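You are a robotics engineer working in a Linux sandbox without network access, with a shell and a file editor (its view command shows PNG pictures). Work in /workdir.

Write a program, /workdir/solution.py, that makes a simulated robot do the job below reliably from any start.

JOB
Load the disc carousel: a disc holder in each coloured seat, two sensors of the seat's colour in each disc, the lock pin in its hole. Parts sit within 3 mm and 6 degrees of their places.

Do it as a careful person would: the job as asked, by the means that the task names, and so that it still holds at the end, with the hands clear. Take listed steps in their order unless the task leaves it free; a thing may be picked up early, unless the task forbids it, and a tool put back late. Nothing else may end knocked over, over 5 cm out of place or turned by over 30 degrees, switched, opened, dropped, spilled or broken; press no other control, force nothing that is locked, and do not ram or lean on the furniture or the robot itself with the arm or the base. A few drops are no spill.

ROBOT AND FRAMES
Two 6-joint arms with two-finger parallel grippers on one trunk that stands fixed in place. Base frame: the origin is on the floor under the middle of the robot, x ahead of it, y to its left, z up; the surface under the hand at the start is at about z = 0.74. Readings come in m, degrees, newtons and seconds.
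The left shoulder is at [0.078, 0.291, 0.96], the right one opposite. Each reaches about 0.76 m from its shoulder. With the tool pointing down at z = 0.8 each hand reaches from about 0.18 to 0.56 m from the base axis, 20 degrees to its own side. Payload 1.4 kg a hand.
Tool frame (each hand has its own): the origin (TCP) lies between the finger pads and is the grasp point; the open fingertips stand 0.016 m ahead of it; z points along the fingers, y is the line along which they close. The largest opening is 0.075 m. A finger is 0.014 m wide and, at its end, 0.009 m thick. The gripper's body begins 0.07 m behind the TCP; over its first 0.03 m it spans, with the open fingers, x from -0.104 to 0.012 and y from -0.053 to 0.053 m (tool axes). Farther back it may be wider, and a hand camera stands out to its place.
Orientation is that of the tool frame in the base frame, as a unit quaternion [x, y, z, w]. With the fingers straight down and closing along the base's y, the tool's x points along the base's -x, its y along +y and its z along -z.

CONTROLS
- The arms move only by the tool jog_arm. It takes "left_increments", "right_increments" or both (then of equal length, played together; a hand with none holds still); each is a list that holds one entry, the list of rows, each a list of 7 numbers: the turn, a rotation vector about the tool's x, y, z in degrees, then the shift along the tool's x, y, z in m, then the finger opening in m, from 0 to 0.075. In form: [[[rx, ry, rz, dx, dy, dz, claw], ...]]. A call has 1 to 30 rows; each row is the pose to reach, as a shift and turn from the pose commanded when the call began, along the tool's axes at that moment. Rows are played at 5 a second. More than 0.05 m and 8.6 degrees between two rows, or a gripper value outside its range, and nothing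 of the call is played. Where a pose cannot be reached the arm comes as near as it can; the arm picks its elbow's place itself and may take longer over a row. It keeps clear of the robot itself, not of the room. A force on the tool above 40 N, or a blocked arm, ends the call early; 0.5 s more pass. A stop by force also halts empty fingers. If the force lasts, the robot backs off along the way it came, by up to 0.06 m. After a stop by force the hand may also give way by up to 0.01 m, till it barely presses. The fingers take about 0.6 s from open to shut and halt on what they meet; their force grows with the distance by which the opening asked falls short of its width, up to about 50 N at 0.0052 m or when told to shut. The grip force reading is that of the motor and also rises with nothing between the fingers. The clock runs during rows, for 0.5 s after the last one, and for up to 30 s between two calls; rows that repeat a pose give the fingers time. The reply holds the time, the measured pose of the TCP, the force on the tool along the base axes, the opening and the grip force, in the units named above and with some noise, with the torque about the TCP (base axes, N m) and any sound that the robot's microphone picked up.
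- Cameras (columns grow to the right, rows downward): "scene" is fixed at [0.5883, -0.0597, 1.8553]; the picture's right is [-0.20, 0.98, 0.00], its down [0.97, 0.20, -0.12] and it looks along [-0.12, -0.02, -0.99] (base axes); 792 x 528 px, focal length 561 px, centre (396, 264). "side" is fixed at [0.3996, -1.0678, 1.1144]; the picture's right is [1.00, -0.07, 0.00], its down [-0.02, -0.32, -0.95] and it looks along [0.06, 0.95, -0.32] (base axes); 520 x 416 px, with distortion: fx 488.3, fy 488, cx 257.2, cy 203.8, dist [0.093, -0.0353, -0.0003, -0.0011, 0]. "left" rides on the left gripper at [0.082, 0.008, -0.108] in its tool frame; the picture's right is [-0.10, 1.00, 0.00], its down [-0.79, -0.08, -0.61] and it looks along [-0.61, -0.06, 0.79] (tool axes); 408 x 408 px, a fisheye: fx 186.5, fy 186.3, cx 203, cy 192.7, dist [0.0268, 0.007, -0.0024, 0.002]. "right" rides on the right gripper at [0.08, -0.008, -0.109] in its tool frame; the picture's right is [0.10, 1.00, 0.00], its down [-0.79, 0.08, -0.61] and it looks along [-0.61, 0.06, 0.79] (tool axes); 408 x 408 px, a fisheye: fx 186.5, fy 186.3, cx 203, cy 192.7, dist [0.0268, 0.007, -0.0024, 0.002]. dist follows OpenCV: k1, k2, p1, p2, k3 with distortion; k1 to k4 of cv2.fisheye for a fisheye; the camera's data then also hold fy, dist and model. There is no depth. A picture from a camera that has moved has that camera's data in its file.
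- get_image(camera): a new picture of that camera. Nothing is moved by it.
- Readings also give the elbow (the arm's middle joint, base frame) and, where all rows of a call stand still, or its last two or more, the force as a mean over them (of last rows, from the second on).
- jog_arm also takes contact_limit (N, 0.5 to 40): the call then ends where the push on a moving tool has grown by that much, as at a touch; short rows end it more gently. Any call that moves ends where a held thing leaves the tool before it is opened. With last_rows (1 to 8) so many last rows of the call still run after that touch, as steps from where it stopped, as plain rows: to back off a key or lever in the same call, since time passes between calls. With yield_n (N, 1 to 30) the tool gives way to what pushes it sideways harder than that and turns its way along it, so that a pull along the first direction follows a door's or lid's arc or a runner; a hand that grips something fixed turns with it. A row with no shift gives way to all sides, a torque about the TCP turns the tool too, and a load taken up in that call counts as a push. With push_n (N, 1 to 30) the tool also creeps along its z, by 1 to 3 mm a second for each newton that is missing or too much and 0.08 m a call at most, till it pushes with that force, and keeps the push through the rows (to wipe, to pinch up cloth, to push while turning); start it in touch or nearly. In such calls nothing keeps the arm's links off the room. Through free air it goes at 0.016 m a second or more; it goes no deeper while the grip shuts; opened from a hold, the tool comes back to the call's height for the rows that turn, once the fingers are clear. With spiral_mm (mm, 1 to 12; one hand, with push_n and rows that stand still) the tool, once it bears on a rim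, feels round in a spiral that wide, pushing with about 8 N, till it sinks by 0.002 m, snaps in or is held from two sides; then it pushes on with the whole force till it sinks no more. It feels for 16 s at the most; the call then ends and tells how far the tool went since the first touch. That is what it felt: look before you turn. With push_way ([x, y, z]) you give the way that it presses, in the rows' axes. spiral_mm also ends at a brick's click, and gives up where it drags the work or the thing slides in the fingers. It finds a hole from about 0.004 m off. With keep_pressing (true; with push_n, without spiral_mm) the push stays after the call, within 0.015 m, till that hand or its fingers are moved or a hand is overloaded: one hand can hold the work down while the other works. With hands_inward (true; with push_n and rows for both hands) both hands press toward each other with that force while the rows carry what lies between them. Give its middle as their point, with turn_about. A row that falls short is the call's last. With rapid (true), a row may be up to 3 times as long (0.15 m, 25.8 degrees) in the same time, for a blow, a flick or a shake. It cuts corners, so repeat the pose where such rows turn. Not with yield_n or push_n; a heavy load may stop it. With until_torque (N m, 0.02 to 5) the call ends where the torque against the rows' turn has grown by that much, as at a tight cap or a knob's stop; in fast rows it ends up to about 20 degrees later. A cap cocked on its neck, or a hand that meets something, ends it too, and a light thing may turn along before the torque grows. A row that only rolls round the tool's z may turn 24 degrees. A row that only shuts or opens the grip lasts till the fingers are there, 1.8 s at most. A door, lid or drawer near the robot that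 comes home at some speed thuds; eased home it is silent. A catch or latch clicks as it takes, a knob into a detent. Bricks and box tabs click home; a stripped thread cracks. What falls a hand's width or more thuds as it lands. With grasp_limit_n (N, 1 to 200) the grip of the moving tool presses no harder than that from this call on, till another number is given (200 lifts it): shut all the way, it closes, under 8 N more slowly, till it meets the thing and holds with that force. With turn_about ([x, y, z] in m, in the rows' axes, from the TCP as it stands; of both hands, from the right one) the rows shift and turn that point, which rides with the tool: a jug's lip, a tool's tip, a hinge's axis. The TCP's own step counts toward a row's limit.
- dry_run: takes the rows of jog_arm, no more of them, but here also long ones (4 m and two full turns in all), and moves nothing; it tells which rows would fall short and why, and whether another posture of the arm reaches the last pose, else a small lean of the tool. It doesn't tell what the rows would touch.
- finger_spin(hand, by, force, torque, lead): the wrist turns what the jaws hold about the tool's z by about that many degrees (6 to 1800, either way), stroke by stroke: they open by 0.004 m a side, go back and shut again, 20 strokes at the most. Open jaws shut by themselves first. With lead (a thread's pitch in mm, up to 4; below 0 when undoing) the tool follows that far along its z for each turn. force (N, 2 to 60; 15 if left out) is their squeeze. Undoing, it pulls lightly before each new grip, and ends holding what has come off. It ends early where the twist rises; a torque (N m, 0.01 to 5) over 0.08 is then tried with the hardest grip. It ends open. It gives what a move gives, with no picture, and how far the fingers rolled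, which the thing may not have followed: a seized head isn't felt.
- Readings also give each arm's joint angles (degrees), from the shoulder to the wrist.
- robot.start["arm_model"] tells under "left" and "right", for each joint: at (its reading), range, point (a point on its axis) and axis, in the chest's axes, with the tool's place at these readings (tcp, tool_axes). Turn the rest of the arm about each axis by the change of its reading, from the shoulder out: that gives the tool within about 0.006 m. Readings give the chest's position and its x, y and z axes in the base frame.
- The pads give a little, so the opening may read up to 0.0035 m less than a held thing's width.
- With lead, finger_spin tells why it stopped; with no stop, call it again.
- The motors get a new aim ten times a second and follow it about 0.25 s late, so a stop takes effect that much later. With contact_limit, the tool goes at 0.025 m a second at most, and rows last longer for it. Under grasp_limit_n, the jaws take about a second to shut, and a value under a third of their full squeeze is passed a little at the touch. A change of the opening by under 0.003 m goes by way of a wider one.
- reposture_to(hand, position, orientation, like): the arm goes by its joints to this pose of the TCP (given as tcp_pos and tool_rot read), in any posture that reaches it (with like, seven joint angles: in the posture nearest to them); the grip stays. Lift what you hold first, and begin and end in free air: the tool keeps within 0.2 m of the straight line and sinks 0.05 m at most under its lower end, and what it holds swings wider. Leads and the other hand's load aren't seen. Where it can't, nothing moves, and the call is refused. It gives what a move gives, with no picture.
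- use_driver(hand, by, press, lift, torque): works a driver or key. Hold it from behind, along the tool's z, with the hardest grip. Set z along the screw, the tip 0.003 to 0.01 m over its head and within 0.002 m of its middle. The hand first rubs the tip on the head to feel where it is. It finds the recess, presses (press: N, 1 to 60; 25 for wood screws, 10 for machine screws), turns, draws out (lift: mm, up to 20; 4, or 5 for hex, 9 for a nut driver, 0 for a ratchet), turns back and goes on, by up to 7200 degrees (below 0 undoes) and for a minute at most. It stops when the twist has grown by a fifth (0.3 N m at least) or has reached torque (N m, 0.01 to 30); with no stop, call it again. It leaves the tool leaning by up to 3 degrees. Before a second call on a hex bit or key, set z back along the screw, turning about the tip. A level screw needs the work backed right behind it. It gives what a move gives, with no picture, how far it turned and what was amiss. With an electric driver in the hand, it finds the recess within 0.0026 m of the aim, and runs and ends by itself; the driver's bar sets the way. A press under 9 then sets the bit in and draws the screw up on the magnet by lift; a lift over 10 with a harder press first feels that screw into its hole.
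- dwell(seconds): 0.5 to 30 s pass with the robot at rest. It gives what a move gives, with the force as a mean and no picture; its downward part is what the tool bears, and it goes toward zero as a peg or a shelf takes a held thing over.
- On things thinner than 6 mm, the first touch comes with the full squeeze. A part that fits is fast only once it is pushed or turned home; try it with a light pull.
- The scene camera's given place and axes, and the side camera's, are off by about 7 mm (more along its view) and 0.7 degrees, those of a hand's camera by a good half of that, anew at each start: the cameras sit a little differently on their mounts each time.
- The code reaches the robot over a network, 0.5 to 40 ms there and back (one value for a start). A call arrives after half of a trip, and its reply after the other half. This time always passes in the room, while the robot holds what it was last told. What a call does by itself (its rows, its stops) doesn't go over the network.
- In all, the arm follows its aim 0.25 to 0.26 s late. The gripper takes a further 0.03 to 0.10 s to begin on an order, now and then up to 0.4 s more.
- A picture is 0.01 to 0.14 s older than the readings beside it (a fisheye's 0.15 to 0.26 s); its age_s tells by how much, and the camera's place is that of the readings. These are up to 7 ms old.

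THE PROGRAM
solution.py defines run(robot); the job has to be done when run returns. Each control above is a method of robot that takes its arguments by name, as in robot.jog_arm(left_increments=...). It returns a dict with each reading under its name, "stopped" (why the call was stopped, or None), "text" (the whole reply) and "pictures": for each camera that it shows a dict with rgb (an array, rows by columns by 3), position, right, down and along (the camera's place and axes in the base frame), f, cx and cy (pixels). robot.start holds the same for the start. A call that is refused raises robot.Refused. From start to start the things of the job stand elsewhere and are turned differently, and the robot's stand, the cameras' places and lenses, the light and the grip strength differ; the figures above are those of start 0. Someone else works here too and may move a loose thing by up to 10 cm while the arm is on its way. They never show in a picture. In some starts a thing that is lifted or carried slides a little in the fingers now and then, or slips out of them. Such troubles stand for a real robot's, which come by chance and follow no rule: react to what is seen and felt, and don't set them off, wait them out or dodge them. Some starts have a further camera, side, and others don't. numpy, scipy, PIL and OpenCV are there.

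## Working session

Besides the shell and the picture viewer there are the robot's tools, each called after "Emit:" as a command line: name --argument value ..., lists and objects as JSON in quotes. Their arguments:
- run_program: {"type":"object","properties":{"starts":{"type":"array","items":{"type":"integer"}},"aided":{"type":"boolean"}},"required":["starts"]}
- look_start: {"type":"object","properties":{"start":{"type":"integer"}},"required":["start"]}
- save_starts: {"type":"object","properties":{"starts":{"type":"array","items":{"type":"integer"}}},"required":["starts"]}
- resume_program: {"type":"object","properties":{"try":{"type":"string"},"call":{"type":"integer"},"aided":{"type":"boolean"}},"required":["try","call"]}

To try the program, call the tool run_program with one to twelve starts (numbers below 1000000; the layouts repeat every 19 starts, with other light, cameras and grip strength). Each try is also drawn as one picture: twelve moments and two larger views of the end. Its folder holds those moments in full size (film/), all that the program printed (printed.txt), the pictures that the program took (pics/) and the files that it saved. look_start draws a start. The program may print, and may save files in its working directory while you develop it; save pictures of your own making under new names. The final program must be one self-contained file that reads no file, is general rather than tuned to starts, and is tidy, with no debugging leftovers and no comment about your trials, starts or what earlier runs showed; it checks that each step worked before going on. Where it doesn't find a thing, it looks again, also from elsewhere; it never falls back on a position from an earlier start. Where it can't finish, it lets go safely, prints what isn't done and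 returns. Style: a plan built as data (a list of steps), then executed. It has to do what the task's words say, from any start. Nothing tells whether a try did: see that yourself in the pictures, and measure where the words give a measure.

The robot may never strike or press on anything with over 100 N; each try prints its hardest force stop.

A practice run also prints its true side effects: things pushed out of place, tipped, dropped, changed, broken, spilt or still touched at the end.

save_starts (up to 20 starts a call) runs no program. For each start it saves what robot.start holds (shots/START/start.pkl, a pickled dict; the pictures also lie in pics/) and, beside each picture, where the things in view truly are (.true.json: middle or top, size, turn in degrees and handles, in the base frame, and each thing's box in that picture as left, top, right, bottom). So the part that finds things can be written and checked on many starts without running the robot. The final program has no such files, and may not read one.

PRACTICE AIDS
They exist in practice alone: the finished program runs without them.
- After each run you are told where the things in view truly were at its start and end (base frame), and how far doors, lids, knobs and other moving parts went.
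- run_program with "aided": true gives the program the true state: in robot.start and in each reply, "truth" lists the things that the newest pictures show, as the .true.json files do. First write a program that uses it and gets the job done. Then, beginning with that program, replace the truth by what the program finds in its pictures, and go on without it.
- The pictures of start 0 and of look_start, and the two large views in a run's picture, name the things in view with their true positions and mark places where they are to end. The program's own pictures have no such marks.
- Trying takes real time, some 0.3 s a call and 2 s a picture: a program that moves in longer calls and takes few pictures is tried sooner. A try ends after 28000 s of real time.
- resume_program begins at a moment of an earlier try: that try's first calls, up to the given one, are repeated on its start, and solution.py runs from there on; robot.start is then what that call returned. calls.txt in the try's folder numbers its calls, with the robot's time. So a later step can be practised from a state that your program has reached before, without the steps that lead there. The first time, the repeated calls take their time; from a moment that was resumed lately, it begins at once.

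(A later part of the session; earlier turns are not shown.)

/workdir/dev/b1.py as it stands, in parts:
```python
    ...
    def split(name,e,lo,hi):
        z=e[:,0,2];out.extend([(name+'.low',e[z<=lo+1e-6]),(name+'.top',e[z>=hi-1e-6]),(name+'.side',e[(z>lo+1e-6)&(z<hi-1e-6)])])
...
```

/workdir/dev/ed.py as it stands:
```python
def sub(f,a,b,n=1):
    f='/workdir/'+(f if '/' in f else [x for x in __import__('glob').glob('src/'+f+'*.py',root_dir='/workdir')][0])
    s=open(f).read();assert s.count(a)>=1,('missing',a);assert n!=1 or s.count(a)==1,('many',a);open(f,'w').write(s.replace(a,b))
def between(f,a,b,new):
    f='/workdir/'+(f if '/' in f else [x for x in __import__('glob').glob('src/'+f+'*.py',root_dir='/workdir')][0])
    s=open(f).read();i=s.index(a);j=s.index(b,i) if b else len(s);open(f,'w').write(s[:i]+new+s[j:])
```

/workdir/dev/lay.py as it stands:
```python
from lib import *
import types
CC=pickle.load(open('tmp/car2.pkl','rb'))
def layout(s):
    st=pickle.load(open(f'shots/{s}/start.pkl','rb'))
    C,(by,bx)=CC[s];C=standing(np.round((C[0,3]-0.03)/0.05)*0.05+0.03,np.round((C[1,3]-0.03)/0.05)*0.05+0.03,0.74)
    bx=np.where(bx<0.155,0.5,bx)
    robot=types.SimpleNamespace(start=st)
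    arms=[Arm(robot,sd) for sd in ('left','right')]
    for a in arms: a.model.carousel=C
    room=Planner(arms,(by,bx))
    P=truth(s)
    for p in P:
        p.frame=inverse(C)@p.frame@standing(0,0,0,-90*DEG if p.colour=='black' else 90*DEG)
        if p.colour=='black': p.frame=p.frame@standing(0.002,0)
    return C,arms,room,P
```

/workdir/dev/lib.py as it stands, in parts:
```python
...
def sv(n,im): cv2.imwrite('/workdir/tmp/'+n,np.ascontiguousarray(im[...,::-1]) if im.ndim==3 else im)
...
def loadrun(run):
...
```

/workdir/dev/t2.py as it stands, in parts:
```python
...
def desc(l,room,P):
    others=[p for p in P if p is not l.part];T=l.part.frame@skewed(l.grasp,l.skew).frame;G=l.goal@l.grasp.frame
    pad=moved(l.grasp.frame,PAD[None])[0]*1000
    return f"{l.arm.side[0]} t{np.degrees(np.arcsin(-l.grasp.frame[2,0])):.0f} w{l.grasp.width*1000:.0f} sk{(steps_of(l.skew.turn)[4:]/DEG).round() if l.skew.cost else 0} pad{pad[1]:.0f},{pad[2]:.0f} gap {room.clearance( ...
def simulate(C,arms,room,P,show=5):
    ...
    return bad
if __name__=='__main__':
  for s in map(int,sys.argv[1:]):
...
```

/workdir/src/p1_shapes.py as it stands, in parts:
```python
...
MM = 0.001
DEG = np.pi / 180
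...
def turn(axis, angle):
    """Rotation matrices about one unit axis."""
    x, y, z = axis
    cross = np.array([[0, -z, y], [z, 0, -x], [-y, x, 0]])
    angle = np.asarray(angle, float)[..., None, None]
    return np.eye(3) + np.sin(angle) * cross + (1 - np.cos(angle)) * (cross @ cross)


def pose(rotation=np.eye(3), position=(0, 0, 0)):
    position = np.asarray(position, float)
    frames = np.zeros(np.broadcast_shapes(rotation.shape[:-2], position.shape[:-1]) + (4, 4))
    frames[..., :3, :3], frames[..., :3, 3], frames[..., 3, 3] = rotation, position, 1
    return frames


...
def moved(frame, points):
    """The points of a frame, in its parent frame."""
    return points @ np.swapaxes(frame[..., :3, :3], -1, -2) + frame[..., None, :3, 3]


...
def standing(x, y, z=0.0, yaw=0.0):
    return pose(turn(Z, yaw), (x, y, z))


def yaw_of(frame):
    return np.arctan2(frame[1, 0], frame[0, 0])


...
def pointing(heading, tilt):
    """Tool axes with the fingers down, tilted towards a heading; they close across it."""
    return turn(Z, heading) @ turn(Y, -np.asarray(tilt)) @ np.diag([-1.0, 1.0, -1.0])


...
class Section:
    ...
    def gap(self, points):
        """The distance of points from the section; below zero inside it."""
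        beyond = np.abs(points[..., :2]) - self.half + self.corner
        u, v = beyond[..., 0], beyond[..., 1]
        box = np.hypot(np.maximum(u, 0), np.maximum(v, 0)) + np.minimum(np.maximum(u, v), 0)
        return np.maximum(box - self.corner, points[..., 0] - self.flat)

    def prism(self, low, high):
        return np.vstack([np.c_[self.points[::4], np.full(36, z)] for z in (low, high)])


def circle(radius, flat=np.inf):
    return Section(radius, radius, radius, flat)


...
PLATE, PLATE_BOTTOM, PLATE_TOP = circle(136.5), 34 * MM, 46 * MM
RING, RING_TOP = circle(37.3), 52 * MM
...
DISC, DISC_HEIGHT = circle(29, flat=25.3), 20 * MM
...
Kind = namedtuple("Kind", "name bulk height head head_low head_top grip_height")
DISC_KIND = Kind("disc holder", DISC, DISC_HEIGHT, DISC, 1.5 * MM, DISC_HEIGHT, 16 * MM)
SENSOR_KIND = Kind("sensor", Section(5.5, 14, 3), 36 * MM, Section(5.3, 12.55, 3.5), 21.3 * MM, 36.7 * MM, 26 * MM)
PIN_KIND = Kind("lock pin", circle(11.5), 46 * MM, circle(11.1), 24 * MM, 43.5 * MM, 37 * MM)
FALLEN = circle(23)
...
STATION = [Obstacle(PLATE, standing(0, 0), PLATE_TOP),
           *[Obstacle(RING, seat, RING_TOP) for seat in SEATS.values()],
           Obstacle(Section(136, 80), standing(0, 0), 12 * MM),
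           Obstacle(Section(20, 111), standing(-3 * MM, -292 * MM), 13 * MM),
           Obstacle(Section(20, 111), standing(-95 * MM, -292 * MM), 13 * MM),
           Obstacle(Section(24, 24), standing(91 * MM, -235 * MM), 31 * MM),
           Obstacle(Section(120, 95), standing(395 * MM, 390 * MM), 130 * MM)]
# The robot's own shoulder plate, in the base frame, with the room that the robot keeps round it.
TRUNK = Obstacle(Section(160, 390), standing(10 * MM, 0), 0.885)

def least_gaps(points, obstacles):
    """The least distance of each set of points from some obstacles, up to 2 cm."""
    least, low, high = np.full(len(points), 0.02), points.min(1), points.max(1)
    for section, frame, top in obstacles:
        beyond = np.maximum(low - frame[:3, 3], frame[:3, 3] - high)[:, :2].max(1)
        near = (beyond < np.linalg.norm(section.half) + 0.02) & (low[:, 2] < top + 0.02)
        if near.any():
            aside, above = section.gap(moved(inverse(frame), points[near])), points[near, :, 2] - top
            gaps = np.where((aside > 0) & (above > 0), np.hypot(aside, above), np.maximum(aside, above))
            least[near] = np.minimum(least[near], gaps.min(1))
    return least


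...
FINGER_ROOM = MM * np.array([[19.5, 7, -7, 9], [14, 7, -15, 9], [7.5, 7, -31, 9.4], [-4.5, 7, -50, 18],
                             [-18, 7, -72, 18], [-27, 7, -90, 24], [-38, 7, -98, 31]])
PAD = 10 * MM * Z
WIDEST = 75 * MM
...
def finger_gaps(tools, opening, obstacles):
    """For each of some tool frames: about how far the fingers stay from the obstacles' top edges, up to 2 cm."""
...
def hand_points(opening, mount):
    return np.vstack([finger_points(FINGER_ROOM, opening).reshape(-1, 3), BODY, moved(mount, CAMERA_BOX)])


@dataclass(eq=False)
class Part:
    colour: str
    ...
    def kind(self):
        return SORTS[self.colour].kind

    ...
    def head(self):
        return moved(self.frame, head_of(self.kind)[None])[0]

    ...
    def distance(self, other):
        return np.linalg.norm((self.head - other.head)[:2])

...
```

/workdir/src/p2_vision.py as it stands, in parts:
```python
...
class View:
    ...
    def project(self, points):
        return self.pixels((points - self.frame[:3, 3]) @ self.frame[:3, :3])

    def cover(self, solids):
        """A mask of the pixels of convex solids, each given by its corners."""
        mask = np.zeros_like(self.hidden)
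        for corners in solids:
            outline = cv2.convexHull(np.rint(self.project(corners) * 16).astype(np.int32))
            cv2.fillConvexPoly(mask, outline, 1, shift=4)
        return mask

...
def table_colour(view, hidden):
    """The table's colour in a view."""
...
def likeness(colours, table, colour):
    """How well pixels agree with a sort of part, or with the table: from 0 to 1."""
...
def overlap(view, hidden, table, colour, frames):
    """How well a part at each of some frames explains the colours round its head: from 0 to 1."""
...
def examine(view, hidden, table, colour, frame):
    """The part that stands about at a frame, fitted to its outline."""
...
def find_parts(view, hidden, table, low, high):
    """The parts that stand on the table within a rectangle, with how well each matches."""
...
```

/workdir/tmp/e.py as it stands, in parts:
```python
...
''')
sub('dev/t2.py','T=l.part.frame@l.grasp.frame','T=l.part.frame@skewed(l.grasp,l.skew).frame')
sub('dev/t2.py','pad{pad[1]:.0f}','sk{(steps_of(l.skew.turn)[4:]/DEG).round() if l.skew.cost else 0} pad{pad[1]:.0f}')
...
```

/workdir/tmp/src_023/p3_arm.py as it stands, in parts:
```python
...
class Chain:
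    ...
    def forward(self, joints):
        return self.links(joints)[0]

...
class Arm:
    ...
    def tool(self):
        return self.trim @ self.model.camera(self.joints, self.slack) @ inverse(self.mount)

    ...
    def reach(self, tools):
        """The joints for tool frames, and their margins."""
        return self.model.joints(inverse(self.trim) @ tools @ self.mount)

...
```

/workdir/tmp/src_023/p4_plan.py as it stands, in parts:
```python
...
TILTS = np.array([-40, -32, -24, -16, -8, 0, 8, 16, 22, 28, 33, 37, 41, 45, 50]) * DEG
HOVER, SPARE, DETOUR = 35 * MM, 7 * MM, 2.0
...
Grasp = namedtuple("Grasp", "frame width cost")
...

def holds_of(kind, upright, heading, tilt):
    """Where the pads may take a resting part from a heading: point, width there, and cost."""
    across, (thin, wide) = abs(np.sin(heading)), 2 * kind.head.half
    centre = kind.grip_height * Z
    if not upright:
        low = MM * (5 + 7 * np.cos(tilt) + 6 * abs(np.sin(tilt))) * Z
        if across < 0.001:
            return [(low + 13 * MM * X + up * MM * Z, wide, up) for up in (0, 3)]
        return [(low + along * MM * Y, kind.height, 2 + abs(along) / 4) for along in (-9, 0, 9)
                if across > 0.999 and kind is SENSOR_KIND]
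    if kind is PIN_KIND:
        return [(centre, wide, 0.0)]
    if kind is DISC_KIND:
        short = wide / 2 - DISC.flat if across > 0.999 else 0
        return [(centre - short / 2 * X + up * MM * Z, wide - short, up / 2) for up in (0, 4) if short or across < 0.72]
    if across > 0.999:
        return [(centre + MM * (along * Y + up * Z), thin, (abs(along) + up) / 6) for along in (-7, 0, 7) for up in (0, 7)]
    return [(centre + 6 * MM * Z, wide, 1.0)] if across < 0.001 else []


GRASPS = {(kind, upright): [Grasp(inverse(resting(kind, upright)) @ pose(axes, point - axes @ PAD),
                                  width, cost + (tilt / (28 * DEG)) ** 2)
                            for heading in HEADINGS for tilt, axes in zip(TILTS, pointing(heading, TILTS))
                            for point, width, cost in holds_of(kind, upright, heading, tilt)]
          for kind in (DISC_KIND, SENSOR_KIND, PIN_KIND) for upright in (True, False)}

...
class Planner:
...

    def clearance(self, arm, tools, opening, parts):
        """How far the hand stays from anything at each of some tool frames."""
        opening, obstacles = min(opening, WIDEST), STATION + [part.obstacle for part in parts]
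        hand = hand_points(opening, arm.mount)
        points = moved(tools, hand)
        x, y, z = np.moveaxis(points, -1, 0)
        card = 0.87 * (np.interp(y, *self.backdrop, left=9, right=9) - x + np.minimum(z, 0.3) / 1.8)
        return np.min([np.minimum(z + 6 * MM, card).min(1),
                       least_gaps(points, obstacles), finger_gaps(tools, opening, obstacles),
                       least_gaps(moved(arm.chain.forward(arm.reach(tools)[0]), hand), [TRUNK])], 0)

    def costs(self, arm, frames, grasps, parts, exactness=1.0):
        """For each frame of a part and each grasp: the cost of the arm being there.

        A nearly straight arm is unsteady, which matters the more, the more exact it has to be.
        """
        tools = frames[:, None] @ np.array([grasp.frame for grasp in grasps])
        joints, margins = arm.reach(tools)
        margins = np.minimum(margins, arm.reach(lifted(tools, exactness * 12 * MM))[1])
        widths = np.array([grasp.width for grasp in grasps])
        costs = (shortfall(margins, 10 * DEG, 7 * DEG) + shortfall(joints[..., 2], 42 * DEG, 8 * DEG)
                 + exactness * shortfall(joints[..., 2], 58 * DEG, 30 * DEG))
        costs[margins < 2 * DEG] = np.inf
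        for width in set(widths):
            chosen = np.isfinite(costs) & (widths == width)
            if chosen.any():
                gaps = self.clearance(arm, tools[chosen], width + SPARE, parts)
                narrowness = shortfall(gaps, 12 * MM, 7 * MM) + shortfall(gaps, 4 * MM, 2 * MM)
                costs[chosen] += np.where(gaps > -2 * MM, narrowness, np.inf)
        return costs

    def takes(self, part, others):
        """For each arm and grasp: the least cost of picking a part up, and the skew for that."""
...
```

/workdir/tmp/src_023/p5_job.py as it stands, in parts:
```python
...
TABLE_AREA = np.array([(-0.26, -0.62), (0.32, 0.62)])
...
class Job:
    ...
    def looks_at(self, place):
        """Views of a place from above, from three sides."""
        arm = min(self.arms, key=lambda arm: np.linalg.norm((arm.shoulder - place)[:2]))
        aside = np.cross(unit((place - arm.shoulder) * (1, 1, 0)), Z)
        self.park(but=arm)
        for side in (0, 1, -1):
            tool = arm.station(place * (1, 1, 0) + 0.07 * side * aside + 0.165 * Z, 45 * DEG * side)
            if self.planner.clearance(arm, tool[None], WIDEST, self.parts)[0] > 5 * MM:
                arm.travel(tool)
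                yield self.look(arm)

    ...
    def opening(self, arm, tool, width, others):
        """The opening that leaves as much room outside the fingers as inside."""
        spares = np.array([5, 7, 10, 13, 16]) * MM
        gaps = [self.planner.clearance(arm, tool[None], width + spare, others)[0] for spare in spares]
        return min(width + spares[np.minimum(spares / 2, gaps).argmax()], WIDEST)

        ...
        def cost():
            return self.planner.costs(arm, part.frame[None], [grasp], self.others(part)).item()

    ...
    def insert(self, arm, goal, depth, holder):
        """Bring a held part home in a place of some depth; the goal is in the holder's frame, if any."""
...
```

```bash
cd /workdir; export OMP_NUM_THREADS=1 OPENBLAS_NUM_THREADS=1; python3 - <<'E'
import sys;sys.path.insert(0,'dev')
from ed import *
between('p1',"# The robot's own shoulder plate","\n\ndef least_gaps",'''''')
sub('p1','''@dataclass(eq=False)
class Part:''','''# The robot keeps balls on either side of each hand (x, y, z, radius) off its shoulders and their plate.
HAND_BALLS = MM * np.array([[x, side * y, z, radius] for side in (1, -1) for x, y, z, radius in (
    (1, 47, -12, 35), (0, 55, -52, 36), (-88, 53, -54, 38), (-57, 14, -57, 76), (-33, 0, -135, 77), (93, 10, -125, 31))])
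TRUNK_CENTRE, TRUNK_HALF, SHOULDER_RADIUS = np.array([0, 0, 0.825]), np.array([0.14, 0.42, 0.025]), 50 * MM


def trunk_gaps(tools, shoulder):
    """For each of some tool frames in the base frame: how much nearer the robot lets it come."""
    centres = moved(tools, HAND_BALLS[:, :3])
    beyond = np.abs(centres - TRUNK_CENTRE) - TRUNK_HALF
    plate = np.linalg.norm(np.maximum(beyond, 0), axis=-1) + np.minimum(beyond.max(-1), 0)
    joint = np.linalg.norm(centres - shoulder, axis=-1) - SHOULDER_RADIUS
    return (np.minimum(plate, joint) - HAND_BALLS[:, 3]).min(-1)


@dataclass(eq=False)
class Part:''')
between('p4',"    def clearance(self","    def costs(",'''    def gaps(self, arm, tools, opening, parts):
        """How far the hand stays from table and card, from things, and from the trunk, at some tool frames."""
        opening, obstacles = min(opening, WIDEST), STATION + [part.obstacle for part in parts]
        points = moved(tools, hand_points(opening, arm.mount))
        x, y, z = np.moveaxis(points, -1, 0)
        card = 0.87 * (np.interp(y, *self.backdrop, left=9, right=9) - x + np.minimum(z, 0.3) / 1.8)
        return np.array([np.minimum(z + 6 * MM, card).min(1),
                         np.minimum(least_gaps(points, obstacles), finger_gaps(tools, opening, obstacles)),
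                         trunk_gaps(arm.chain.forward(arm.reach(tools)[0]), arm.chain.points[1]) - 5 * MM])

    def clearance(self, arm, tool, opening, parts):
        return self.gaps(arm, tool[None], opening, parts).min()

''')
sub('p4','''                gaps = self.clearance(arm, tools[chosen], width + SPARE, parts)''','''                gaps = self.gaps(arm, tools[chosen], width + SPARE, parts)''')
sub('p4',"np.where(gaps > -2 * MM, narrowness, np.inf)","np.where(gaps > -2 * MM, narrowness, np.inf).sum(0)")
sub('p5',"self.planner.clearance(arm, tool[None], WIDEST, self.parts)[0]","self.planner.clearance(arm, tool, WIDEST, self.parts)")
sub('p5',"self.planner.clearance(arm, tool[None], width + spare, others)[0]","self.planner.clearance(arm, tool, width + spare, others)")
sub('p1',"DISC_HEIGHT, 16 * MM)","DISC_HEIGHT, 18 * MM)")
sub('p1',"43.5 * MM, 37 * MM)","43.5 * MM, 39 * MM)")
between('p4',"def holds_of(","GRASPS = ",'''def holds_of(kind, upright, heading, tilt):
    """Where the pads may take a resting part from a heading: point, width there, and cost.

    The fingertips keep their height, however they are tilted.
    """
    across, (thin, wide) = abs(np.sin(heading)), 2 * kind.head.half
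    tip, edge = FINGER_ROOM[0, 0] - PAD[2], FINGER_ROOM[0, 1]
    low = (tip * np.cos(tilt) + edge * abs(np.sin(tilt))) * Z
    centre = low + (kind.grip_height - tip) * Z
    if not upright:
        if across < 0.001:
            return [(low + MM * (13 * X + (3 + up) * Z), wide, up) for up in (0, 3)]
        return [(low + MM * (along * Y + 3 * Z), kind.height, 2 + abs(along) / 4) for along in (-9, 0, 9)
                if across > 0.999 and kind is SENSOR_KIND]
    if kind is PIN_KIND:
        return [(centre, wide, 0.0)]
    if kind is DISC_KIND:
        short = wide / 2 - DISC.flat if across > 0.999 else 0
        return [(centre - short / 2 * X + up * MM * Z, wide - short, up) for up in (0, 3) if short or across < 0.72]
    if across > 0.999:
        return [(centre + MM * (along * Y + up * Z), thin, (abs(along) + up) / 6) for along in (-7, 0, 7) for up in (0, 7)]
    return [(centre + 6 * MM * Z, wide, 1.0)] if across < 0.001 else []


''')
sub('dev/t2.py',"room.clearance(l.arm,T[None],l.grasp.width+SPARE,others)[0]*1000:.0f}/{room.clearance(l.arm,G[None],l.grasp.width+SPARE,others)[0]*1000:.0f}","(room.gaps(l.arm,T[None],l.grasp.width+SPARE,others)[:,0]*1000).round().astype(int).tolist()}/{room.clearance(l.arm,G,l.grasp.width+SPARE,others)*1000:.0f}")
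sub('dev/t2.py',"show=5","show=8")
E
(python3 dev/t2.py 0 1 2 3 4 5 6 7 8 9 > tmp/t2a.txt &  python3 dev/t2.py 10 11 12 13 14 15 16 17 18 > tmp/t2b.txt; wait); cat tmp/t2a.txt tmp/t2b.txt
```

```text
== 0 [ 0.48 -0.12]
   black green [0.48 0.07] l t-0 w58 sk0 pad0,18 gap [15, 20, 251]/15 elb 71/107 c4.4 ->[-0.12  0.18]
   black blue [0.64 0.06] l t37 w58 sk0 pad0,20 gap [15, 20, 322]/15 elb 49/135 c6.9 ->[-0.12  0.18]
   green outer [ 0.67 -0.19] r t22 w11 sk[-24.   0.] pad0,28 gap [16, 14, 391]/2 elb 48/110 c8.5
   purple outer [ 0.43 -0.26] r t-16 w11 sk[ 0. 16.] pad-7,28 gap [23, 9, 156]/20 elb 120/59 c10.0 ->[-0.12  0.15]
  t 9.7
== 1 [ 0.38 -0.02]
   early green [0.22 0.04] 5.1 9.0 l t8 w25 sk0 pad0,33 gap [28, 2, 4]/20 elb 124/94 c-93.9 ->[0.08 0.21]
   purple outer [ 0.24 -0.23] r t-0 w11 sk0 pad0,26 gap [23, 9, 15]/15 elb 142/89 c3.6 ->[ 0.06 -0.3 ]
   yellow outer [ 0.29 -0.15] r t-8 w11 sk0 pad7,27 gap [22, 4, 64]/14 elb 136/107 c5.4 ->[ 0.06 -0.3 ]
  t 12.2
== 2 [ 0.43 -0.02]
   black green [0.61 0.21] l t-16 w58 sk0 pad0,20 gap [15, 20, 350]/15 elb 43/110 c5.0 ->[-0.09  0.2 ]
   black blue [0.61 0.07] l t28 w54 sk0 pad0,20 gap [14, 4, 307]/14 elb 42/127 c7.3 ->[-0.12  0.18]
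  t 8.5
== 3 [ 0.38 -0.07]
   black blue [0.5  0.07] l t-0 w58 sk0 pad0,18 gap [15, 17, 264]/15 elb 64/129 c4.4 ->[-0.12  0.18]
  t 10.2
== 4 [ 0.38 -0.17]
   IMPOSSIBLE yellow outer [ 0.216 -0.158] [-0.164  0.012] 11 take inf
  t 9.5
== 5 [ 0.43 -0.12]
   black purple [0.44 0.27] l t-0 w54 sk0 pad0,18 gap [15, 20, 200]/13 elb 105/109 c4.4 ->[-0.12  0.21]
   black blue [ 0.26 -0.11] l t16 w58 sk0 pad0,20 gap [15, 11, 7]/14 elb 71/118 c6.9 ->[-0.12  0.2 ]
   green outer [ 0.33 -0.24] r t-0 w11 sk0 pad-7,33 gap [30, 1, 114]/2 elb 125/115 c9.3
   yellow outer [ 0.62 -0.1 ] r t28 w11 sk0 pad0,28 gap [22, 11, 300]/20 elb 45/81 c5.9 ->[-0.12  0.16]
  t 10.6
== 6 [ 0.38 -0.07]
   black blue [0.51 0.07] l t8 w58 sk0 pad0,19 gap [9, 20, 282]/14 elb 48/133 c4.7 ->[-0.12  0.18]
   blue outer [ 0.29 -0.19] r t-8 w11 sk0 pad7,34 gap [30, 1, 56]/2 elb 143/70 c9.0
   red outer [ 0.23 -0.25] r t-8 w25 sk0 pad0,33 gap [28, 10, 5]/20 elb 138/58 c5.0 ->[-0.03  0.2 ]
  t 9.7
== 7 [ 0.38 -0.17]
   black green [0.55 0.16] l t-0 w54 sk0 pad0,18 gap [15, 20, 290]/15 elb 50/108 c4.5 ->[-0.12  0.18]
   yellow outer [ 0.27 -0.28] r t-0 w25 sk0 pad0,32 gap [29, 1, 7]/13 elb 151/123 c9.0
  t 12.3
== 8 [ 0.38 -0.07]
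   early red [ 0.2  -0.11] 27.8 inf r t37 w11 sk[24.  0.] pad-7,35 gap [23, 0, 0]/20 elb 124/103 c-71.2 ->[ 0.06 -0.3 ]
   purple outer [ 0.43 -0.22] r t-8 w25 sk0 pad0,33 gap [28, 5, 178]/14 elb 112/64 c5.2 ->[-0.08  0.18]
   yellow outer [ 0.52 -0.01] l t-16 w11 sk[12.  0.] pad-7,35 gap [15, 8, 294]/2 elb 39/103 c10.3
  t 11.8
== 9 [ 0.48 -0.02]
   black blue [0.61 0.14] l t28 w58 sk0 pad0,20 gap [14, 12, 331]/11 elb 52/133 c6.2 ->[-0.12  0.14]
   green outer [ 0.39 -0.14] l t-16 w11 sk[-12.   0.] pad-7,35 gap [26, 4, 87]/20 elb 65/126 c12.7 ->[-0.12  0.15]
   yellow outer [ 0.59 -0.14] r t-16 w11 sk0 pad0,28 gap [23, 6, 356]/13 elb 29/72 c8.6 ->[ 0.06 -0.3 ]
  t 11.5
== 10 [ 0.38 -0.07]
   blue outer [0.52 0.04] l t16 w11 sk0 pad0,28 gap [23, 10, 289]/20 elb 47/139 c3.5 ->[-0.12  0.2 ]
   yellow outer [ 0.27 -0.17] l t16 w11 sk[ 0. 16.] pad7,35 gap [30, 1, 3]/2 elb 40/98 c19.5
  t 9.3
== 11 [0.43 0.03]
   black blue [0.37 0.19] l t-8 w58 sk0 pad0,19 gap [14, 19, 122]/14 elb 127/113 c5.5 ->[-0.08  0.21]
   blue outer [0.28 0.01] r t16 w11 sk0 pad7,35 gap [30, 2, 6]/2 elb 102/76 c10.2
   purple outer [ 0.52 -0.09] r t8 w11 sk0 pad7,34 gap [30, 1, 248]/17 elb 38/122 c11.5 ->[-0.12 -0.14]
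  t 12.0
== 12 [ 0.48 -0.02]
   black green [0.62 0.32] l t22 w54 sk0 pad0,20 gap [15, 20, 317]/15 elb 46/128 c5.2 ->[-0.12  0.18]
   black blue [0.61 0.11] l t28 w58 sk0 pad0,20 gap [14, 5, 294]/11 elb 44/133 c8.9 ->[-0.12  0.14]
   purple outer [ 0.63 -0.06] r t41 w11 sk[ 24. -16.] pad7,35 gap [23, 5, 338]/18 elb 42/112 c18.7 ->[ 0.06 -0.3 ]
   red outer [ 0.5  -0.19] r t-8 w25 sk0 pad0,33 gap [28, 6, 275]/20 elb 53/53 c6.8 ->[-0.12  0.15]
  t 9.5
== 13 [ 0.43 -0.07]
   black blue [0.63 0.04] l t37 w58 sk0 pad0,20 gap [15, 16, 314]/15 elb 48/122 c6.8 ->[-0.12  0.18]
   purple outer [ 0.37 -0.21] r t33 w11 sk0 pad-7,35 gap [30, 2, 81]/2 elb 143/56 c9.4
   red outer [ 0.29 -0.22] r t-0 w11 sk0 pad0,26 gap [23, 18, 60]/20 elb 140/68 c3.0 ->[-0.12  0.15]
  t 9.8
== 14 [ 0.43 -0.02]
   black blue [0.57 0.09] l t-24 w58 sk0 pad0,20 gap [14, 4, 333]/13 elb 53/142 c6.7 ->[-0.12  0.18]
   red outer [ 0.33 -0.16] r t28 w11 sk0 pad0,28 gap [22, 6, 64]/17 elb 142/75 c4.9 ->[-0.12  0.15]
  t 7.8
== 15 [ 0.38 -0.12]
   early yellow [ 0.23 -0.08] 16.4 inf r t37 w11 sk[-12.   0.] pad-7,35 gap [26, 2, 3]/20 elb 109/111 c-82.6 ->[-0.12  0.24]
   IMPOSSIBLE blue outer [ 0.445 -0.253] [ 0.065 -0.133] -95 take inf
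   red outer [ 0.32 -0.26] r t-16 w25 sk0 pad0,34 gap [29, 3, 41]/13 elb 150/101 c6.6 ->[ 0.06 -0.3 ]
  t 11.5
== 16 [ 0.33 -0.12]
   IMPOSSIBLE black blue [0.209 0.01 ] [-0.121  0.13 ] -48 take inf
   green outer [ 0.2  -0.27] r t-0 w11 sk[ 24. -16.] pad7,33 gap [23, 7, 7]/2 elb 144/138 c12.4
   blue outer [ 0.59 -0.35] r t22 w11 sk[ 24. -16.] pad-7,28 gap [16, 20, 283]/2 elb 41/133 c11.4
   IMPOSSIBLE yellow outer [ 0.171 -0.384] [-0.159 -0.264] 154 take inf
  t 10.4
== 17 [ 0.38 -0.12]
   black blue [0.46 0.16] l t-0 w58 sk0 pad0,18 gap [15, 20, 230]/15 elb 90/111 c4.4 ->[-0.08  0.2 ]
   yellow outer [ 0.43 -0.26] r t-0 w11 sk[  0. -16.] pad7,33 gap [30, 2, 190]/2 elb 95/96 c16.2
  t 11.4
== 18 [ 0.38 -0.12]
   black blue [0.22 0.03] l t-16 w58 sk0 pad0,20 gap [15, 20, 13]/15 elb 126/114 c4.7 ->[-0.12  0.18]
   red outer [ 0.28 -0.26] r t-8 w11 sk0 pad0,27 gap [22, 11, 12]/14 elb 153/75 c3.2 ->[-0.12  0.21]
   yellow outer [ 0.21 -0.24] r t-0 w11 sk[24.  0.] pad-7,33 gap [23, 6, 2]/2 elb 145/101 c13.2
  t 9.6
```

```bash
cd /workdir; export OMP_NUM_THREADS=1 OPENBLAS_NUM_THREADS=1; cat > dev/t10.py <<'E'
from t2 import *
def tools_of(kind,D):
    h,t,r,al,up=D.T
    axes=pointing(h,t);level=pointing(h,0*t)
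    roll=level@turn(X,r)@np.swapaxes(level,1,2)
    low=9.5*MM*np.cos(t)+7*MM*np.abs(np.sin(t))
    pad=-level[:,:,0]*al[:,None]+(low+kind.grip_height-9.5*MM+up)[:,None]*Z
    A=roll@axes
    proj=kind.head.points@level[:,:2,1].T
    w=proj.max(0)-proj.min(0)+np.abs(r)/DEG/8*MM
    return pose(A,pad-A@PAD),w
def search(room,arm,p,others,scale,rng):
    kind=p.kind
    lo=np.array([-np.pi,-45*DEG,-24*DEG,-6*MM,-8*MM if kind is DISC_KIND else -6*MM]);hi=np.array([np.pi,55*DEG,24*DEG,6*MM,3*MM if kind is DISC_KIND else 7*MM])
    lo[2:4]*=scale;hi[2:4]*=scale
    D=rng.uniform(lo,hi,(2500,5));best=None
    for it in range(4):
        F,w=tools_of(kind,D);w=np.ceil(w/0.002)*0.002
        c=room.costs(arm,p.frame[None],[Grasp(f,x,0) for f,x in zip(F,w)],others)[0]+(D[:,1]/(28*DEG))**2+(D[:,2]/(15*DEG))**2+(D[:,3]/(5*MM))**2
        k=np.argsort(c)[:20]
        if not np.isfinite(c[k[0]]): return 'none'
        k=k[np.isfinite(c[k])];b=k[0];T=p.frame@F[b]
        best=f"{arm.side[0]} c{c[b]:.1f} h{D[b,0]/DEG:.0f} t{D[b,1]/DEG:.0f} r{D[b,2]/DEG:.0f} al{D[b,3]*1000:.0f} up{D[b,4]*1000:.0f} w{w[b]*1000:.0f} gaps {(room.gaps(arm,T[None],w[b]+SPARE,others)[:,0]*1000).round().astype(int).tolist()} q{(arm.reach(T)[0]/DEG).round().astype(int).tolist()}"
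        D=np.vstack([D[k],np.clip(D[rng.choice(k,400)]+rng.normal(size=(400,5))*(hi-lo)*[.02,.08,.1,.15,.15]/(1+it),lo-[9,0,0,0,0],hi+[9,0,0,0,0])])
    return best
if __name__=='__main__':
  rng=np.random.default_rng(0)
  for s in map(int,sys.argv[1:]):
    C,arms,room,P=layout(s)
    for p in P:
        others=[q for q in P if q is not p and (p.kind is DISC_KIND or q.kind is not DISC_KIND)]
        c=room.takes(p,others)[0].min()
        if c>7:
            print('==',s,p.colour,(C@p.frame)[:2,3].round(3),'yaw',round(yaw_of(p.frame)/DEG),'rim',round(PLATE.gap(p.solid).min()*1000),'std',round(c,1))
            for scale in ([0,0],[0,1],[1,1]):
                R=[search(room,a,p,others,np.array(scale),rng) for a in arms];R=[r for r in R if r!='none']
                print('   ',scale,min(R,key=lambda r:float(r.split()[1][1:])) if R else None,flush=True)
E
(python3 dev/t10.py 0 1 2 3 4 5 6 7 8 9 10 > tmp/t2a.txt &  python3 dev/t10.py 11 12 13 14 15 16 17 18 > tmp/t2b.txt; wait); cat tmp/t2a.txt tmp/t2b.txt
```

```text
== 4 yellow [ 0.216 -0.158] yaw 11 rim 20 std inf
    [0, 0] l c10.4 h-15 t11 r0 al0 up7 w26 gaps [30, -1, 8] q[70, 56, 64, 54, 100, 66]
    [0, 1] l c2.6 h-15 t8 r0 al-5 up4 w26 gaps [27, 4, 11] q[70, 58, 62, 56, 97, 65]
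    [1, 1] l c2.6 h-15 t9 r-1 al-6 up7 w26 gaps [29, 4, 12] q[70, 58, 60, 58, 99, 66]
== 7 yellow [ 0.274 -0.277] yaw -116 rim 6 std 9.0
    [0, 0] r c4.9 h-1 t-0 r0 al0 up7 w26 gaps [30, 2, 6] q[-5, 4, 152, 23, 90, 112]
    [0, 1] r c2.9 h2 t-2 r0 al5 up0 w26 gaps [23, 4, 6] q[-8, 6, 153, 20, 88, 106]
    [1, 1] r c1.9 h-4 t-1 r10 al3 up-4 w28 gaps [14, 6, 10] q[-9, 14, 144, 30, 86, 110]
== 8 red [ 0.199 -0.108] yaw 31 rim 40 std 27.8
    [0, 0] l c0.3 h-31 t8 r0 al0 up7 w26 gaps [30, 9, 10] q[69, 45, 85, 46, 98, 69]
    [0, 1] l c0.4 h-31 t9 r0 al-0 up7 w26 gaps [30, 9, 10] q[69, 45, 85, 46, 98, 69]
    [1, 1] r c0.4 h-31 t8 r-1 al-0 up7 w26 gaps [29, 9, 9] q[50, 11, 141, 21, 95, 50]
== 8 yellow [ 0.519 -0.005] yaw 144 rim 3 std 7.7
    [0, 0] r c1.3 h-119 t17 r0 al0 up7 w20 gaps [30, 6, 227] q[33, 67, 43, 51, 92, 7]
    [0, 1] r c1.1 h-119 t19 r0 al2 up7 w20 gaps [30, 7, 225] q[33, 65, 48, 47, 93, 8]
    [1, 1] l c1.1 h-121 t15 r9 al1 up7 w22 gaps [26, 8, 223] q[32, 64, 50, 48, 98, 55]
== 9 green [ 0.391 -0.141] yaw -69 rim 0 std 8.4
    [0, 0] r c6.3 h123 t55 r0 al0 up4 w20 gaps [25, 2, 115] q[14, 25, 150, -44, 58, -26]
    [0, 1] r c3.6 h123 t34 r0 al-4 up7 w20 gaps [30, 4, 118] q[20, 21, 133, -4, 72, -29]
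    [1, 1] l c1.3 h-61 t0 r-12 al2 up-3 w22 gaps [15, 9, 103] q[59, 69, 44, 55, 94, -72]
== 10 yellow [ 0.267 -0.17 ] yaw 81 rim 3 std 16.9
    [0, 0] l c2.8 h144 t20 r0 al0 up7 w24 gaps [30, 3, 9] q[64, 61, 54, 56, 71, -70]
    [0, 1] l c2.9 h144 t20 r0 al0 up6 w24 gaps [29, 3, 9] q[64, 61, 55, 56, 71, -70]
    [1, 1] l c2.7 h142 t24 r-3 al1 up7 w24 gaps [28, 3, 10] q[63, 57, 64, 48, 68, -72]
== 11 blue [0.276 0.014] yaw 63 rim 5 std 7.6
    [0, 0] l c1.0 h132 t11 r0 al0 up7 w22 gaps [30, 7, 9] q[54, 32, 109, 42, 80, -111]
    [0, 1] l c1.0 h132 t13 r0 al2 up7 w22 gaps [30, 8, 10] q[54, 32, 108, 43, 78, -111]
    [1, 1] l c0.9 h132 t11 r5 al2 up7 w24 gaps [27, 8, 10] q[56, 35, 103, 50, 81, -110]
== 11 purple [ 0.522 -0.094] yaw -95 rim 6 std 7.5
    [0, 0] r c0.6 h41 t14 r0 al0 up7 w24 gaps [29, 8, 271] q[24, 62, 52, 62, 103, 78]
    [0, 1] r c0.6 h41 t14 r0 al0 up7 w24 gaps [30, 8, 271] q[24, 62, 52, 62, 103, 78]
    [1, 1] r c0.6 h43 t13 r1 al0 up7 w24 gaps [29, 8, 270] q[24, 63, 50, 63, 103, 76]
== 12 purple [ 0.633 -0.064] yaw -40 rim 13 std 13.6
    [0, 0] r c3.6 h26 t40 r0 al0 up7 w26 gaps [30, 4, 306] q[27, 71, 41, 35, 115, 34]
    [0, 1] r c3.4 h30 t39 r0 al3 up7 w26 gaps [30, 5, 307] q[26, 71, 41, 33, 112, 30]
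    [1, 1] r c2.6 h35 t31 r-11 al0 up7 w26 gaps [25, 7, 311] q[22, 70, 41, 35, 95, 29]
== 15 blue [ 0.445 -0.253] yaw -95 rim 1 std inf
    [0, 0] r c0.9 h31 t-1 r0 al0 up-3 w26 gaps [19, 5, 218] q[1, 42, 96, 42, 89, 65]
    [0, 1] r c0.6 h31 t-1 r0 al2 up-0 w26 gaps [22, 8, 219] q[1, 42, 95, 43, 90, 64]
    [1, 1] r c0.6 h31 t-1 r1 al3 up-6 w26 gaps [16, 8, 220] q[1, 43, 95, 43, 90, 65]
== 15 yellow [ 0.231 -0.077] yaw -116 rim 4 std 16.4
    [0, 0] None
    [0, 1] None
    [1, 1] None
== 16 green [ 0.198 -0.27 ] yaw -45 rim 49 std 9.7
    [0, 0] r c3.0 h18 t-11 r0 al0 up-6 w26 gaps [16, 4, 3] q[-1, 15, 148, 27, 85, 25]
    [0, 1] r c2.6 h15 t-11 r0 al5 up1 w26 gaps [23, 10, 3] q[-3, 13, 147, 29, 85, 27]
    [1, 1] r c1.1 h26 t-4 r9 al1 up7 w28 gaps [25, 10, 7] q[11, 10, 147, 31, 96, 30]
== 16 blue [ 0.588 -0.354] yaw -60 rim 203 std 8.5
    [0, 0] r c0.2 h-55 t-12 r0 al0 up6 w22 gaps [12, 20, 318] q[-14, 65, 51, 60, 78, 101]
    [0, 1] r c0.2 h-56 t-12 r0 al0 up7 w22 gaps [11, 20, 317] q[-14, 65, 52, 60, 78, 102]
    [1, 1] r c0.1 h-53 t-7 r-3 al-0 up6 w22 gaps [12, 20, 321] q[-13, 64, 53, 59, 84, 100]
== 16 black [0.209 0.01 ] yaw -48 rim 15 std inf
    [0, 0] None
    [0, 1] None
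    [1, 1] None
== 16 yellow [ 0.171 -0.384] yaw 154 rim 158 std inf
    [0, 0] r c8.8 h-155 t-13 r0 al0 up-6 w26 gaps [17, 3, 0] q[-24, 17, 146, 29, 95, -22]
    [0, 1] r c3.3 h-155 t-9 r0 al5 up-6 w26 gaps [17, 8, 3] q[-25, 13, 148, 26, 93, -23]
    [1, 1] r c3.0 h-159 t-12 r-9 al5 up-4 w28 gaps [15, 8, 4] q[-31, 19, 141, 34, 88, -27]
== 17 yellow [ 0.427 -0.26 ] yaw -114 rim -1 std 13.5
    [0, 0] r c1.0 h43 t-1 r0 al0 up2 w24 gaps [25, 5, 197] q[-1, 37, 103, 39, 89, 71]
    [0, 1] r c0.7 h43 t-0 r0 al2 up-2 w24 gaps [21, 7, 198] q[-1, 38, 103, 39, 90, 71]
    [1, 1] r c0.7 h43 t-0 r1 al2 up-5 w24 gaps [17, 7, 199] q[-1, 39, 102, 40, 90, 70]
== 18 yellow [ 0.206 -0.235] yaw -61 rim 58 std 7.6
    [0, 0] r c0.0 h46 t-0 r0 al0 up7 w24 gaps [30, 12, 13] q[16, 5, 151, 24, 90, 31]
    [0, 1] r c0.0 h46 t0 r0 al-0 up5 w24 gaps [28, 12, 13] q[16, 5, 151, 23, 90, 31]
    [1, 1] r c0.0 h46 t-0 r0 al-0 up4 w24 gaps [26, 12, 13] q[16, 6, 151, 23, 90, 31]
```

```bash
cd /workdir; export OMP_NUM_THREADS=1 OPENBLAS_NUM_THREADS=1; cat > dev/t11.py <<'E'
from t2 import *
C,arms,room,P=layout(16)
p=min(P,key=lambda p:np.linalg.norm(p.frame[:2,3]-(-0.121,0.13)));others=[q for q in P if q is not p]
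print(p.frame[:2,3],yaw_of(p.frame)/DEG,[(q.colour,q.frame[:2,3].round(3)) for q in others if p.distance(q)<0.16])
for arm in arms:
  R=[]
  for h in (90,-90):
    for t in TILTS:
      for al in (-4,0,4):
        A=pointing(h*DEG,t);low=9.5*MM*np.cos(t)+7*MM*abs(np.sin(t))
        T=p.frame@pose(A,(low+13*MM)*Z+al*MM*Y-A@PAD)
        j,m=arm.reach(T)
        if m>0: R.append((room.gaps(arm,T[None],0.017,others)[:,0],h,round(t/DEG),al,(j/DEG).round(),round(m/DEG)))
  for r in sorted(R,key=lambda r:-r[0].min())[:6]: print(arm.side,(r[0]*1000).round(),*r[1:])
# ordinary grasps, best min gap
from t10 import tools_of
rng=np.random.default_rng(0)
lo=np.array([-np.pi,-55*DEG,-30*DEG,-16*MM,-8*MM]);hi=np.array([np.pi,65*DEG,30*DEG,16*MM,4*MM])
for arm in arms:
    D=rng.uniform(lo,hi,(8000,5))
    for it in range(6):
        F,w=tools_of(DISC_KIND,D);T=p.frame@F;j,m=arm.reach(T);G=room.gaps(arm,T,0.063,others);c=np.where(m>2*DEG,-G.min(0),9)
        k=np.argsort(c)[:30];b=k[0]
        if it==5: print(arm.side,(D[b,:3]/DEG).round(),(D[b,3:]*1000).round(),(G[:,b]*1000).round(1),(j[b]/DEG).round())
        D=np.vstack([D[k],np.clip(D[rng.choice(k,1000)]+rng.normal(size=(1000,5))*(hi-lo)*[.02,.08,.1,.15,.15]/(1+it),lo-[9,0,0,0,0],hi+[9,0,0,0,0])])
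E
python3 dev/t11.py
```

```text
[-0.1207  0.1295] -47.99999999999999 []
left [19. 10. 10.] 90 -24 4 [ 42.  33. 122.  27.  66.  84.] 34
left [19. 10.  8.] 90 -16 4 [ 46.  30. 123.  27.  74.  88.] 30
left [14.  8. 12.] 90 -32 4 [ 39.  37. 121.  28.  58.  79.] 39
left [14.  8.  9.] 90 -32 0 [ 39.  37. 121.  27.  58.  80.] 38
left [19.  9.  7.] 90 -24 0 [ 43.  33. 122.  26.  66.  84.] 34
left [14.  7.  6.] 90 -32 -4 [ 40.  37. 121.  26.  58.  81.] 37
right [19. 10.  9.] 90 -24 4 [59. 62. 66. 75. 83. 15.] 13
right [14.  8. 11.] 90 -32 4 [58. 72. 51. 88. 82. 14.] 0
right [14.  8.  8.] 90 -32 0 [58. 71. 53. 87. 81. 14.] 1
right [19. 10.  7.] 90 -16 4 [59. 53. 79. 62. 85. 17.] 26
right [19.  9.  6.] 90 -24 0 [59. 61. 68. 74. 83. 15.] 14
right [14.  7.  5.] 90 -32 -4 [58. 69. 56. 85. 81. 14.] 3
left [112. -35.  -2.] [16.  2.] [5.  5.  4.7] [ 35.  31. 137.   6.  55. 101.]
right [189.  34. -20.] [-16.   4.] [5.1 4.8 4.9] [ 51.  47.  92.  61.  56. -90.]
```

```bash
cd /workdir; export OMP_NUM_THREADS=1 OPENBLAS_NUM_THREADS=1; cat runs/028_start23/log.txt | cut -c1-400 | head -60; cat > tmp/q.py <<'E'
import sys;sys.path.insert(0,'dev')
from lib import *
LOG,NOTES,V=loadrun('028_23')
ims=[]
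P=np.array([[-0.171,-0.287,0.03]])
for i,v in V.items():
    if v.side=='right' and len(ims)<8:
        im=v.lens['rgb'].copy();u=v.project(P)[0];cv2.circle(im,tuple(u.astype(int)),14,(255,0,255),1);cv2.putText(im,str(i),(5,20),0,.6,(255,255,0),1);ims.append(im)
while len(ims)%4: ims.append(0*ims[0])
sv('a.png',np.vstack([np.hstack(ims[k:k+4]) for k in range(0,len(ims),4)]))
E
rm -f tmp/a.png; python3 tmp/q.py
```

```text
  10   look l True 386 0.98 tip moved [13.0 17.1 -1.4] q [60, 47, 44, 83, 90, 1]
  14   look l True 446 0.99 tip moved [-1.9 5.1 -2.9] q [63, 59, 32, 67, 91, 66]
  18   look l True 468 1.0 tip moved [-0.2 -3.2 0.6] q [56, 52, 47, 48, 87, 3]
  22   look l True 371 0.99 tip moved [0.2 0.6 -0.0] q [52, 56, 36, 82, 82, -63]
  26   look l True 342 0.82 tip moved [0.4 -1.5 0.9] q [30, 50, 47, 79, 72, -82]
  30   look l True 308 0.91 tip moved [-1.4 -0.8 0.5] q [24, 9, 100, 68, 86, 5]
  36   look r True 448 1.0 tip moved [0.7 4.9 0.2] q [15, 11, 98, 69, 90, 0]
  40   look r True 436 1.0 tip moved [-0.1 -0.0 -0.8] q [31, 9, 110, 59, 93, 59]
  44   look r True 437 1.0 tip moved [2.2 -0.2 0.2] q [22, 2, 120, 28, 88, -1]
  48   look r True 402 1.0 tip moved [-0.8 0.3 -0.0] q [10, 15, 102, 62, 85, -66]
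  52   look r True 347 0.96 tip moved [0.8 0.5 -0.5] q [-12, 37, 69, 73, 74, -85]
  56   look r True 163 1.0 tip moved [0.5 0.5 0.7] q [-44, 25, 80, 75, 90, 0]
  63   look r True 454 1.0 tip moved [-0.6 -0.1 -0.3] q [33, 14, 107, 60, 89, -2]
  67   look r True 422 1.0 tip moved [0.1 0.0 -0.1] q [23, 12, 110, 59, 90, -41]
  71   look r True 392 1.0 tip moved [-0.1 0.3 0.1] q [44, 11, 111, 59, 89, 38]
  71  HUNT [-120.0 0.0 0.0] ['yellow'] found ['yel[-208.6 -55.1 53.0]0/0.56']
  71 LOOSE ['ora[157.4 -100.7 33.8]0/0.94', 'red[132.6 -306.4 29.0]24/0.95', 'red[157.7 -202.2 29.0]142/0.94', 'yel[-163.6 12.2 29.0]13/0.87', 'pur[62.1 -429.3 29.0]160/0.87', 'pur[96.6 -130.2 29.0]119/0.95', 'blu[64.4 -343.1 29.0]140/0.81', 'gre[-122.4 -433.7 29.0]17/0.78', 'bla[-125.3 428.7 10.8]-117/0.63', 'bla[111.9 312.9 10.8]1/0.66', 'gre[80.0 -283.4 29.0]11/0.80', 'bla[148.7 209.7 10.8]143/
```

View /workdir/tmp/a.png

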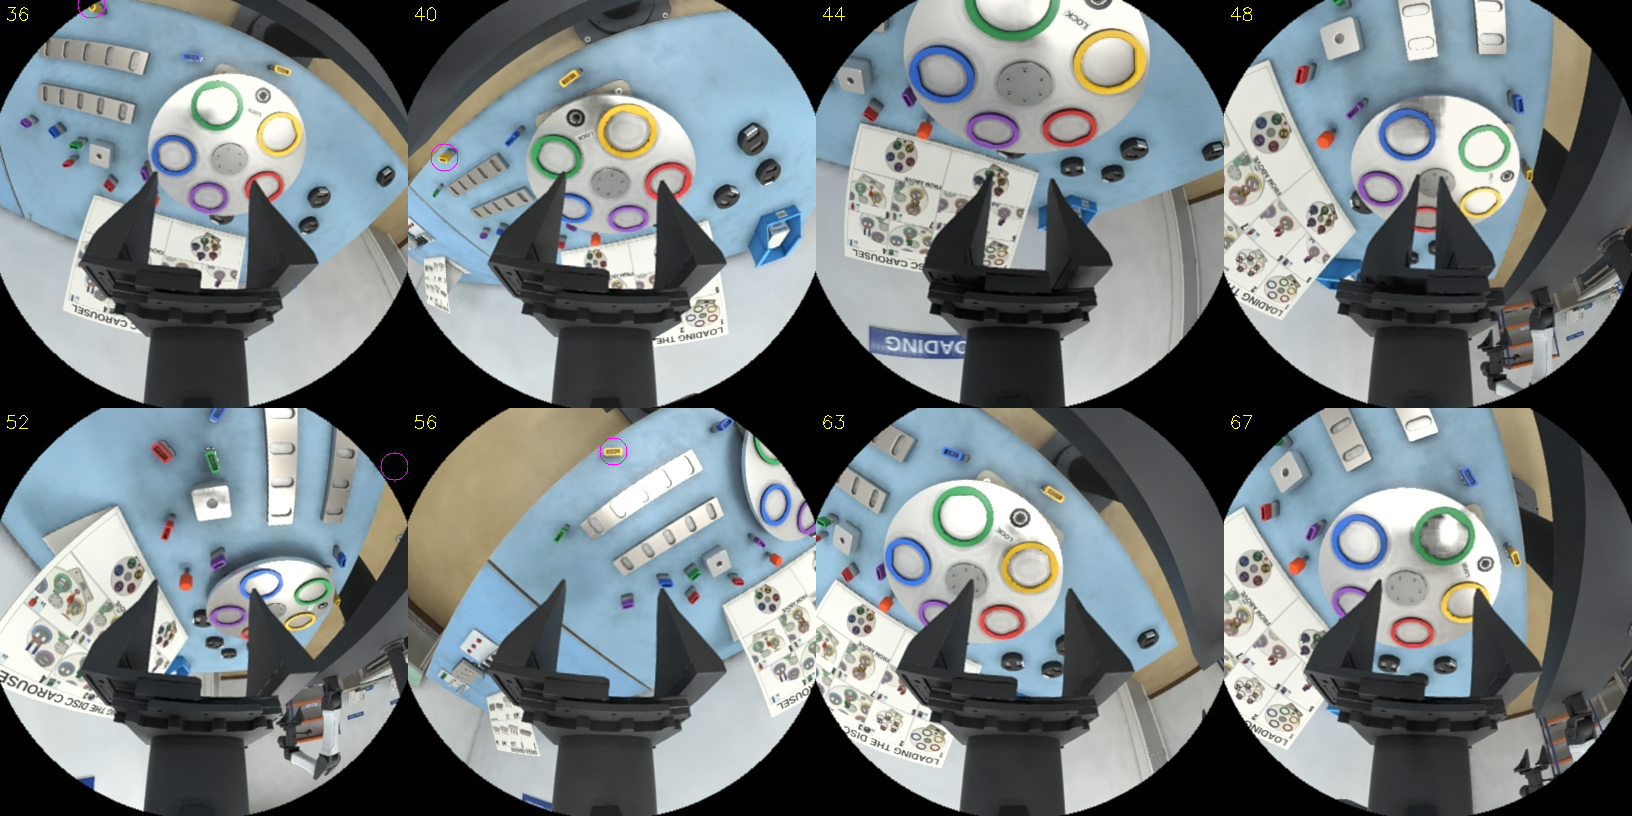

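```bash
cd /workdir; export OMP_NUM_THREADS=1 OPENBLAS_NUM_THREADS=1; cat > tmp/q.py <<'E'
import sys;sys.path.insert(0,'dev')
from lib import *
LOG,NOTES,V=loadrun('028_23')
ims=[]
for i in (56,40,63):
    v=V[i];v.located=True
    hidden=v.hidden|v.cover([PLATE.prism(PLATE_BOTTOM,RING_TOP)]);table=table_colour(v,hidden);print(i,table,v.frame[:3,3])
    c=v.frame[:2,3];low,high=np.clip([c-0.25,c+0.25],*TABLE_AREA)
    print([(p.colour,(p.frame[:2,3]*1000).round().tolist(),round(p.match,2)) for p in find_parts(v,hidden,table,low,high) if p.colour in('yellow','orange','red')])
    p=examine(v,hidden,table,'yellow',standing(-0.171,-0.287));print(p.frame[:2,3],p.match,overlap(v,hidden,table,'yellow',[p.frame]))
    ims+=[v.lens['rgb'],np.repeat((likeness(v.rgb,table,'yellow')*255).astype(np.uint8)[...,None],3,2)]
    def ch(c):
        r,g,b=(c+4)/(table+4);z=((2*r-g-b)/np.sqrt(6)+1j*(g-b)/np.sqrt(2))/((r+g+b)/3);return abs(z).round(2),round(np.angle(z)/DEG),round((r+g+b)/3,2)
    if i==56: print('floor',ch(v.rgb[60,130]),ch(v.rgb[30,190]),'sensor',[ch(v.rgb[y,200]) for y in range(38,50)])
sv('a.png',np.vstack([np.hstack(ims[0::2]),np.hstack(ims[1::2])]))
E
rm -f tmp/a.png; python3 tmp/q.py
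```

```text
56 [136.7846 170.5349 190.6854] [-0.1435 -0.311   0.3216]
[('yellow', [-201.0, -254.0], np.float64(0.12)), ('yellow', [-172.0, -287.0], np.float64(0.5)), ('yellow', [-202.0, -483.0], np.float64(0.1)), ('yellow', [-202.0, -533.0], np.float64(0.11))]
[-0.1717 -0.2874] 0.49547944110776154 [0.4955]
floor (np.float64(0.44), 27, np.float32(0.95)) (np.float64(0.45), 27, np.float32(0.78)) sensor [(np.float64(0.14), 26, np.float32(0.99)), (np.float64(0.32), 30, np.float32(1.02)), (np.float64(0.5), 31, np.float32(1.25)), (np.float64(0.67), 32, np.float32(1.11)), (np.float64(0.88), 32, np.float32(0.74)), (np.float64(0.78), 31, np.float32(0.8)), (np.float64(0.76), 31, np.float32(0.81)), (np.float64(0.76), 32, np.float32(0.86)), (np.float64(0.6), 31, np.float32(1.22)), (np.float64(0.57), 32, np.float32(1.02)), (np.float64(0.4), 32, np.float32(0.83)), (np.float64(0.2), 30, np.float32(0.7))]
40 [152.7256 190.9052 214.3249] [-0.1727  0.0753  0.2714]
[('yellow', [-204.0, 26.0], np.float64(0.12)), ('yellow', [-164.0, 12.0], np.float64(0.77)), ('yellow', [-203.0, -71.0], np.float64(0.13)), ('yellow', [-203.0, -93.0], np.float64(0.17))]
[-0.1712 -0.2869] 0.7241832931506919 [0.7242]
63 [144.2717 180.5298 202.9599] [-0.1504 -0.0327  0.2685]
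[('yellow', [-206.0, -50.0], np.float64(0.11)), ('yellow', [-164.0, 13.0], np.float64(0.88)), ('yellow', [-202.0, 86.0], np.float64(0.15)), ('yellow', [-201.0, -82.0], np.float64(0.07))]
[-0.171 -0.287] 0.0 [0.]
```

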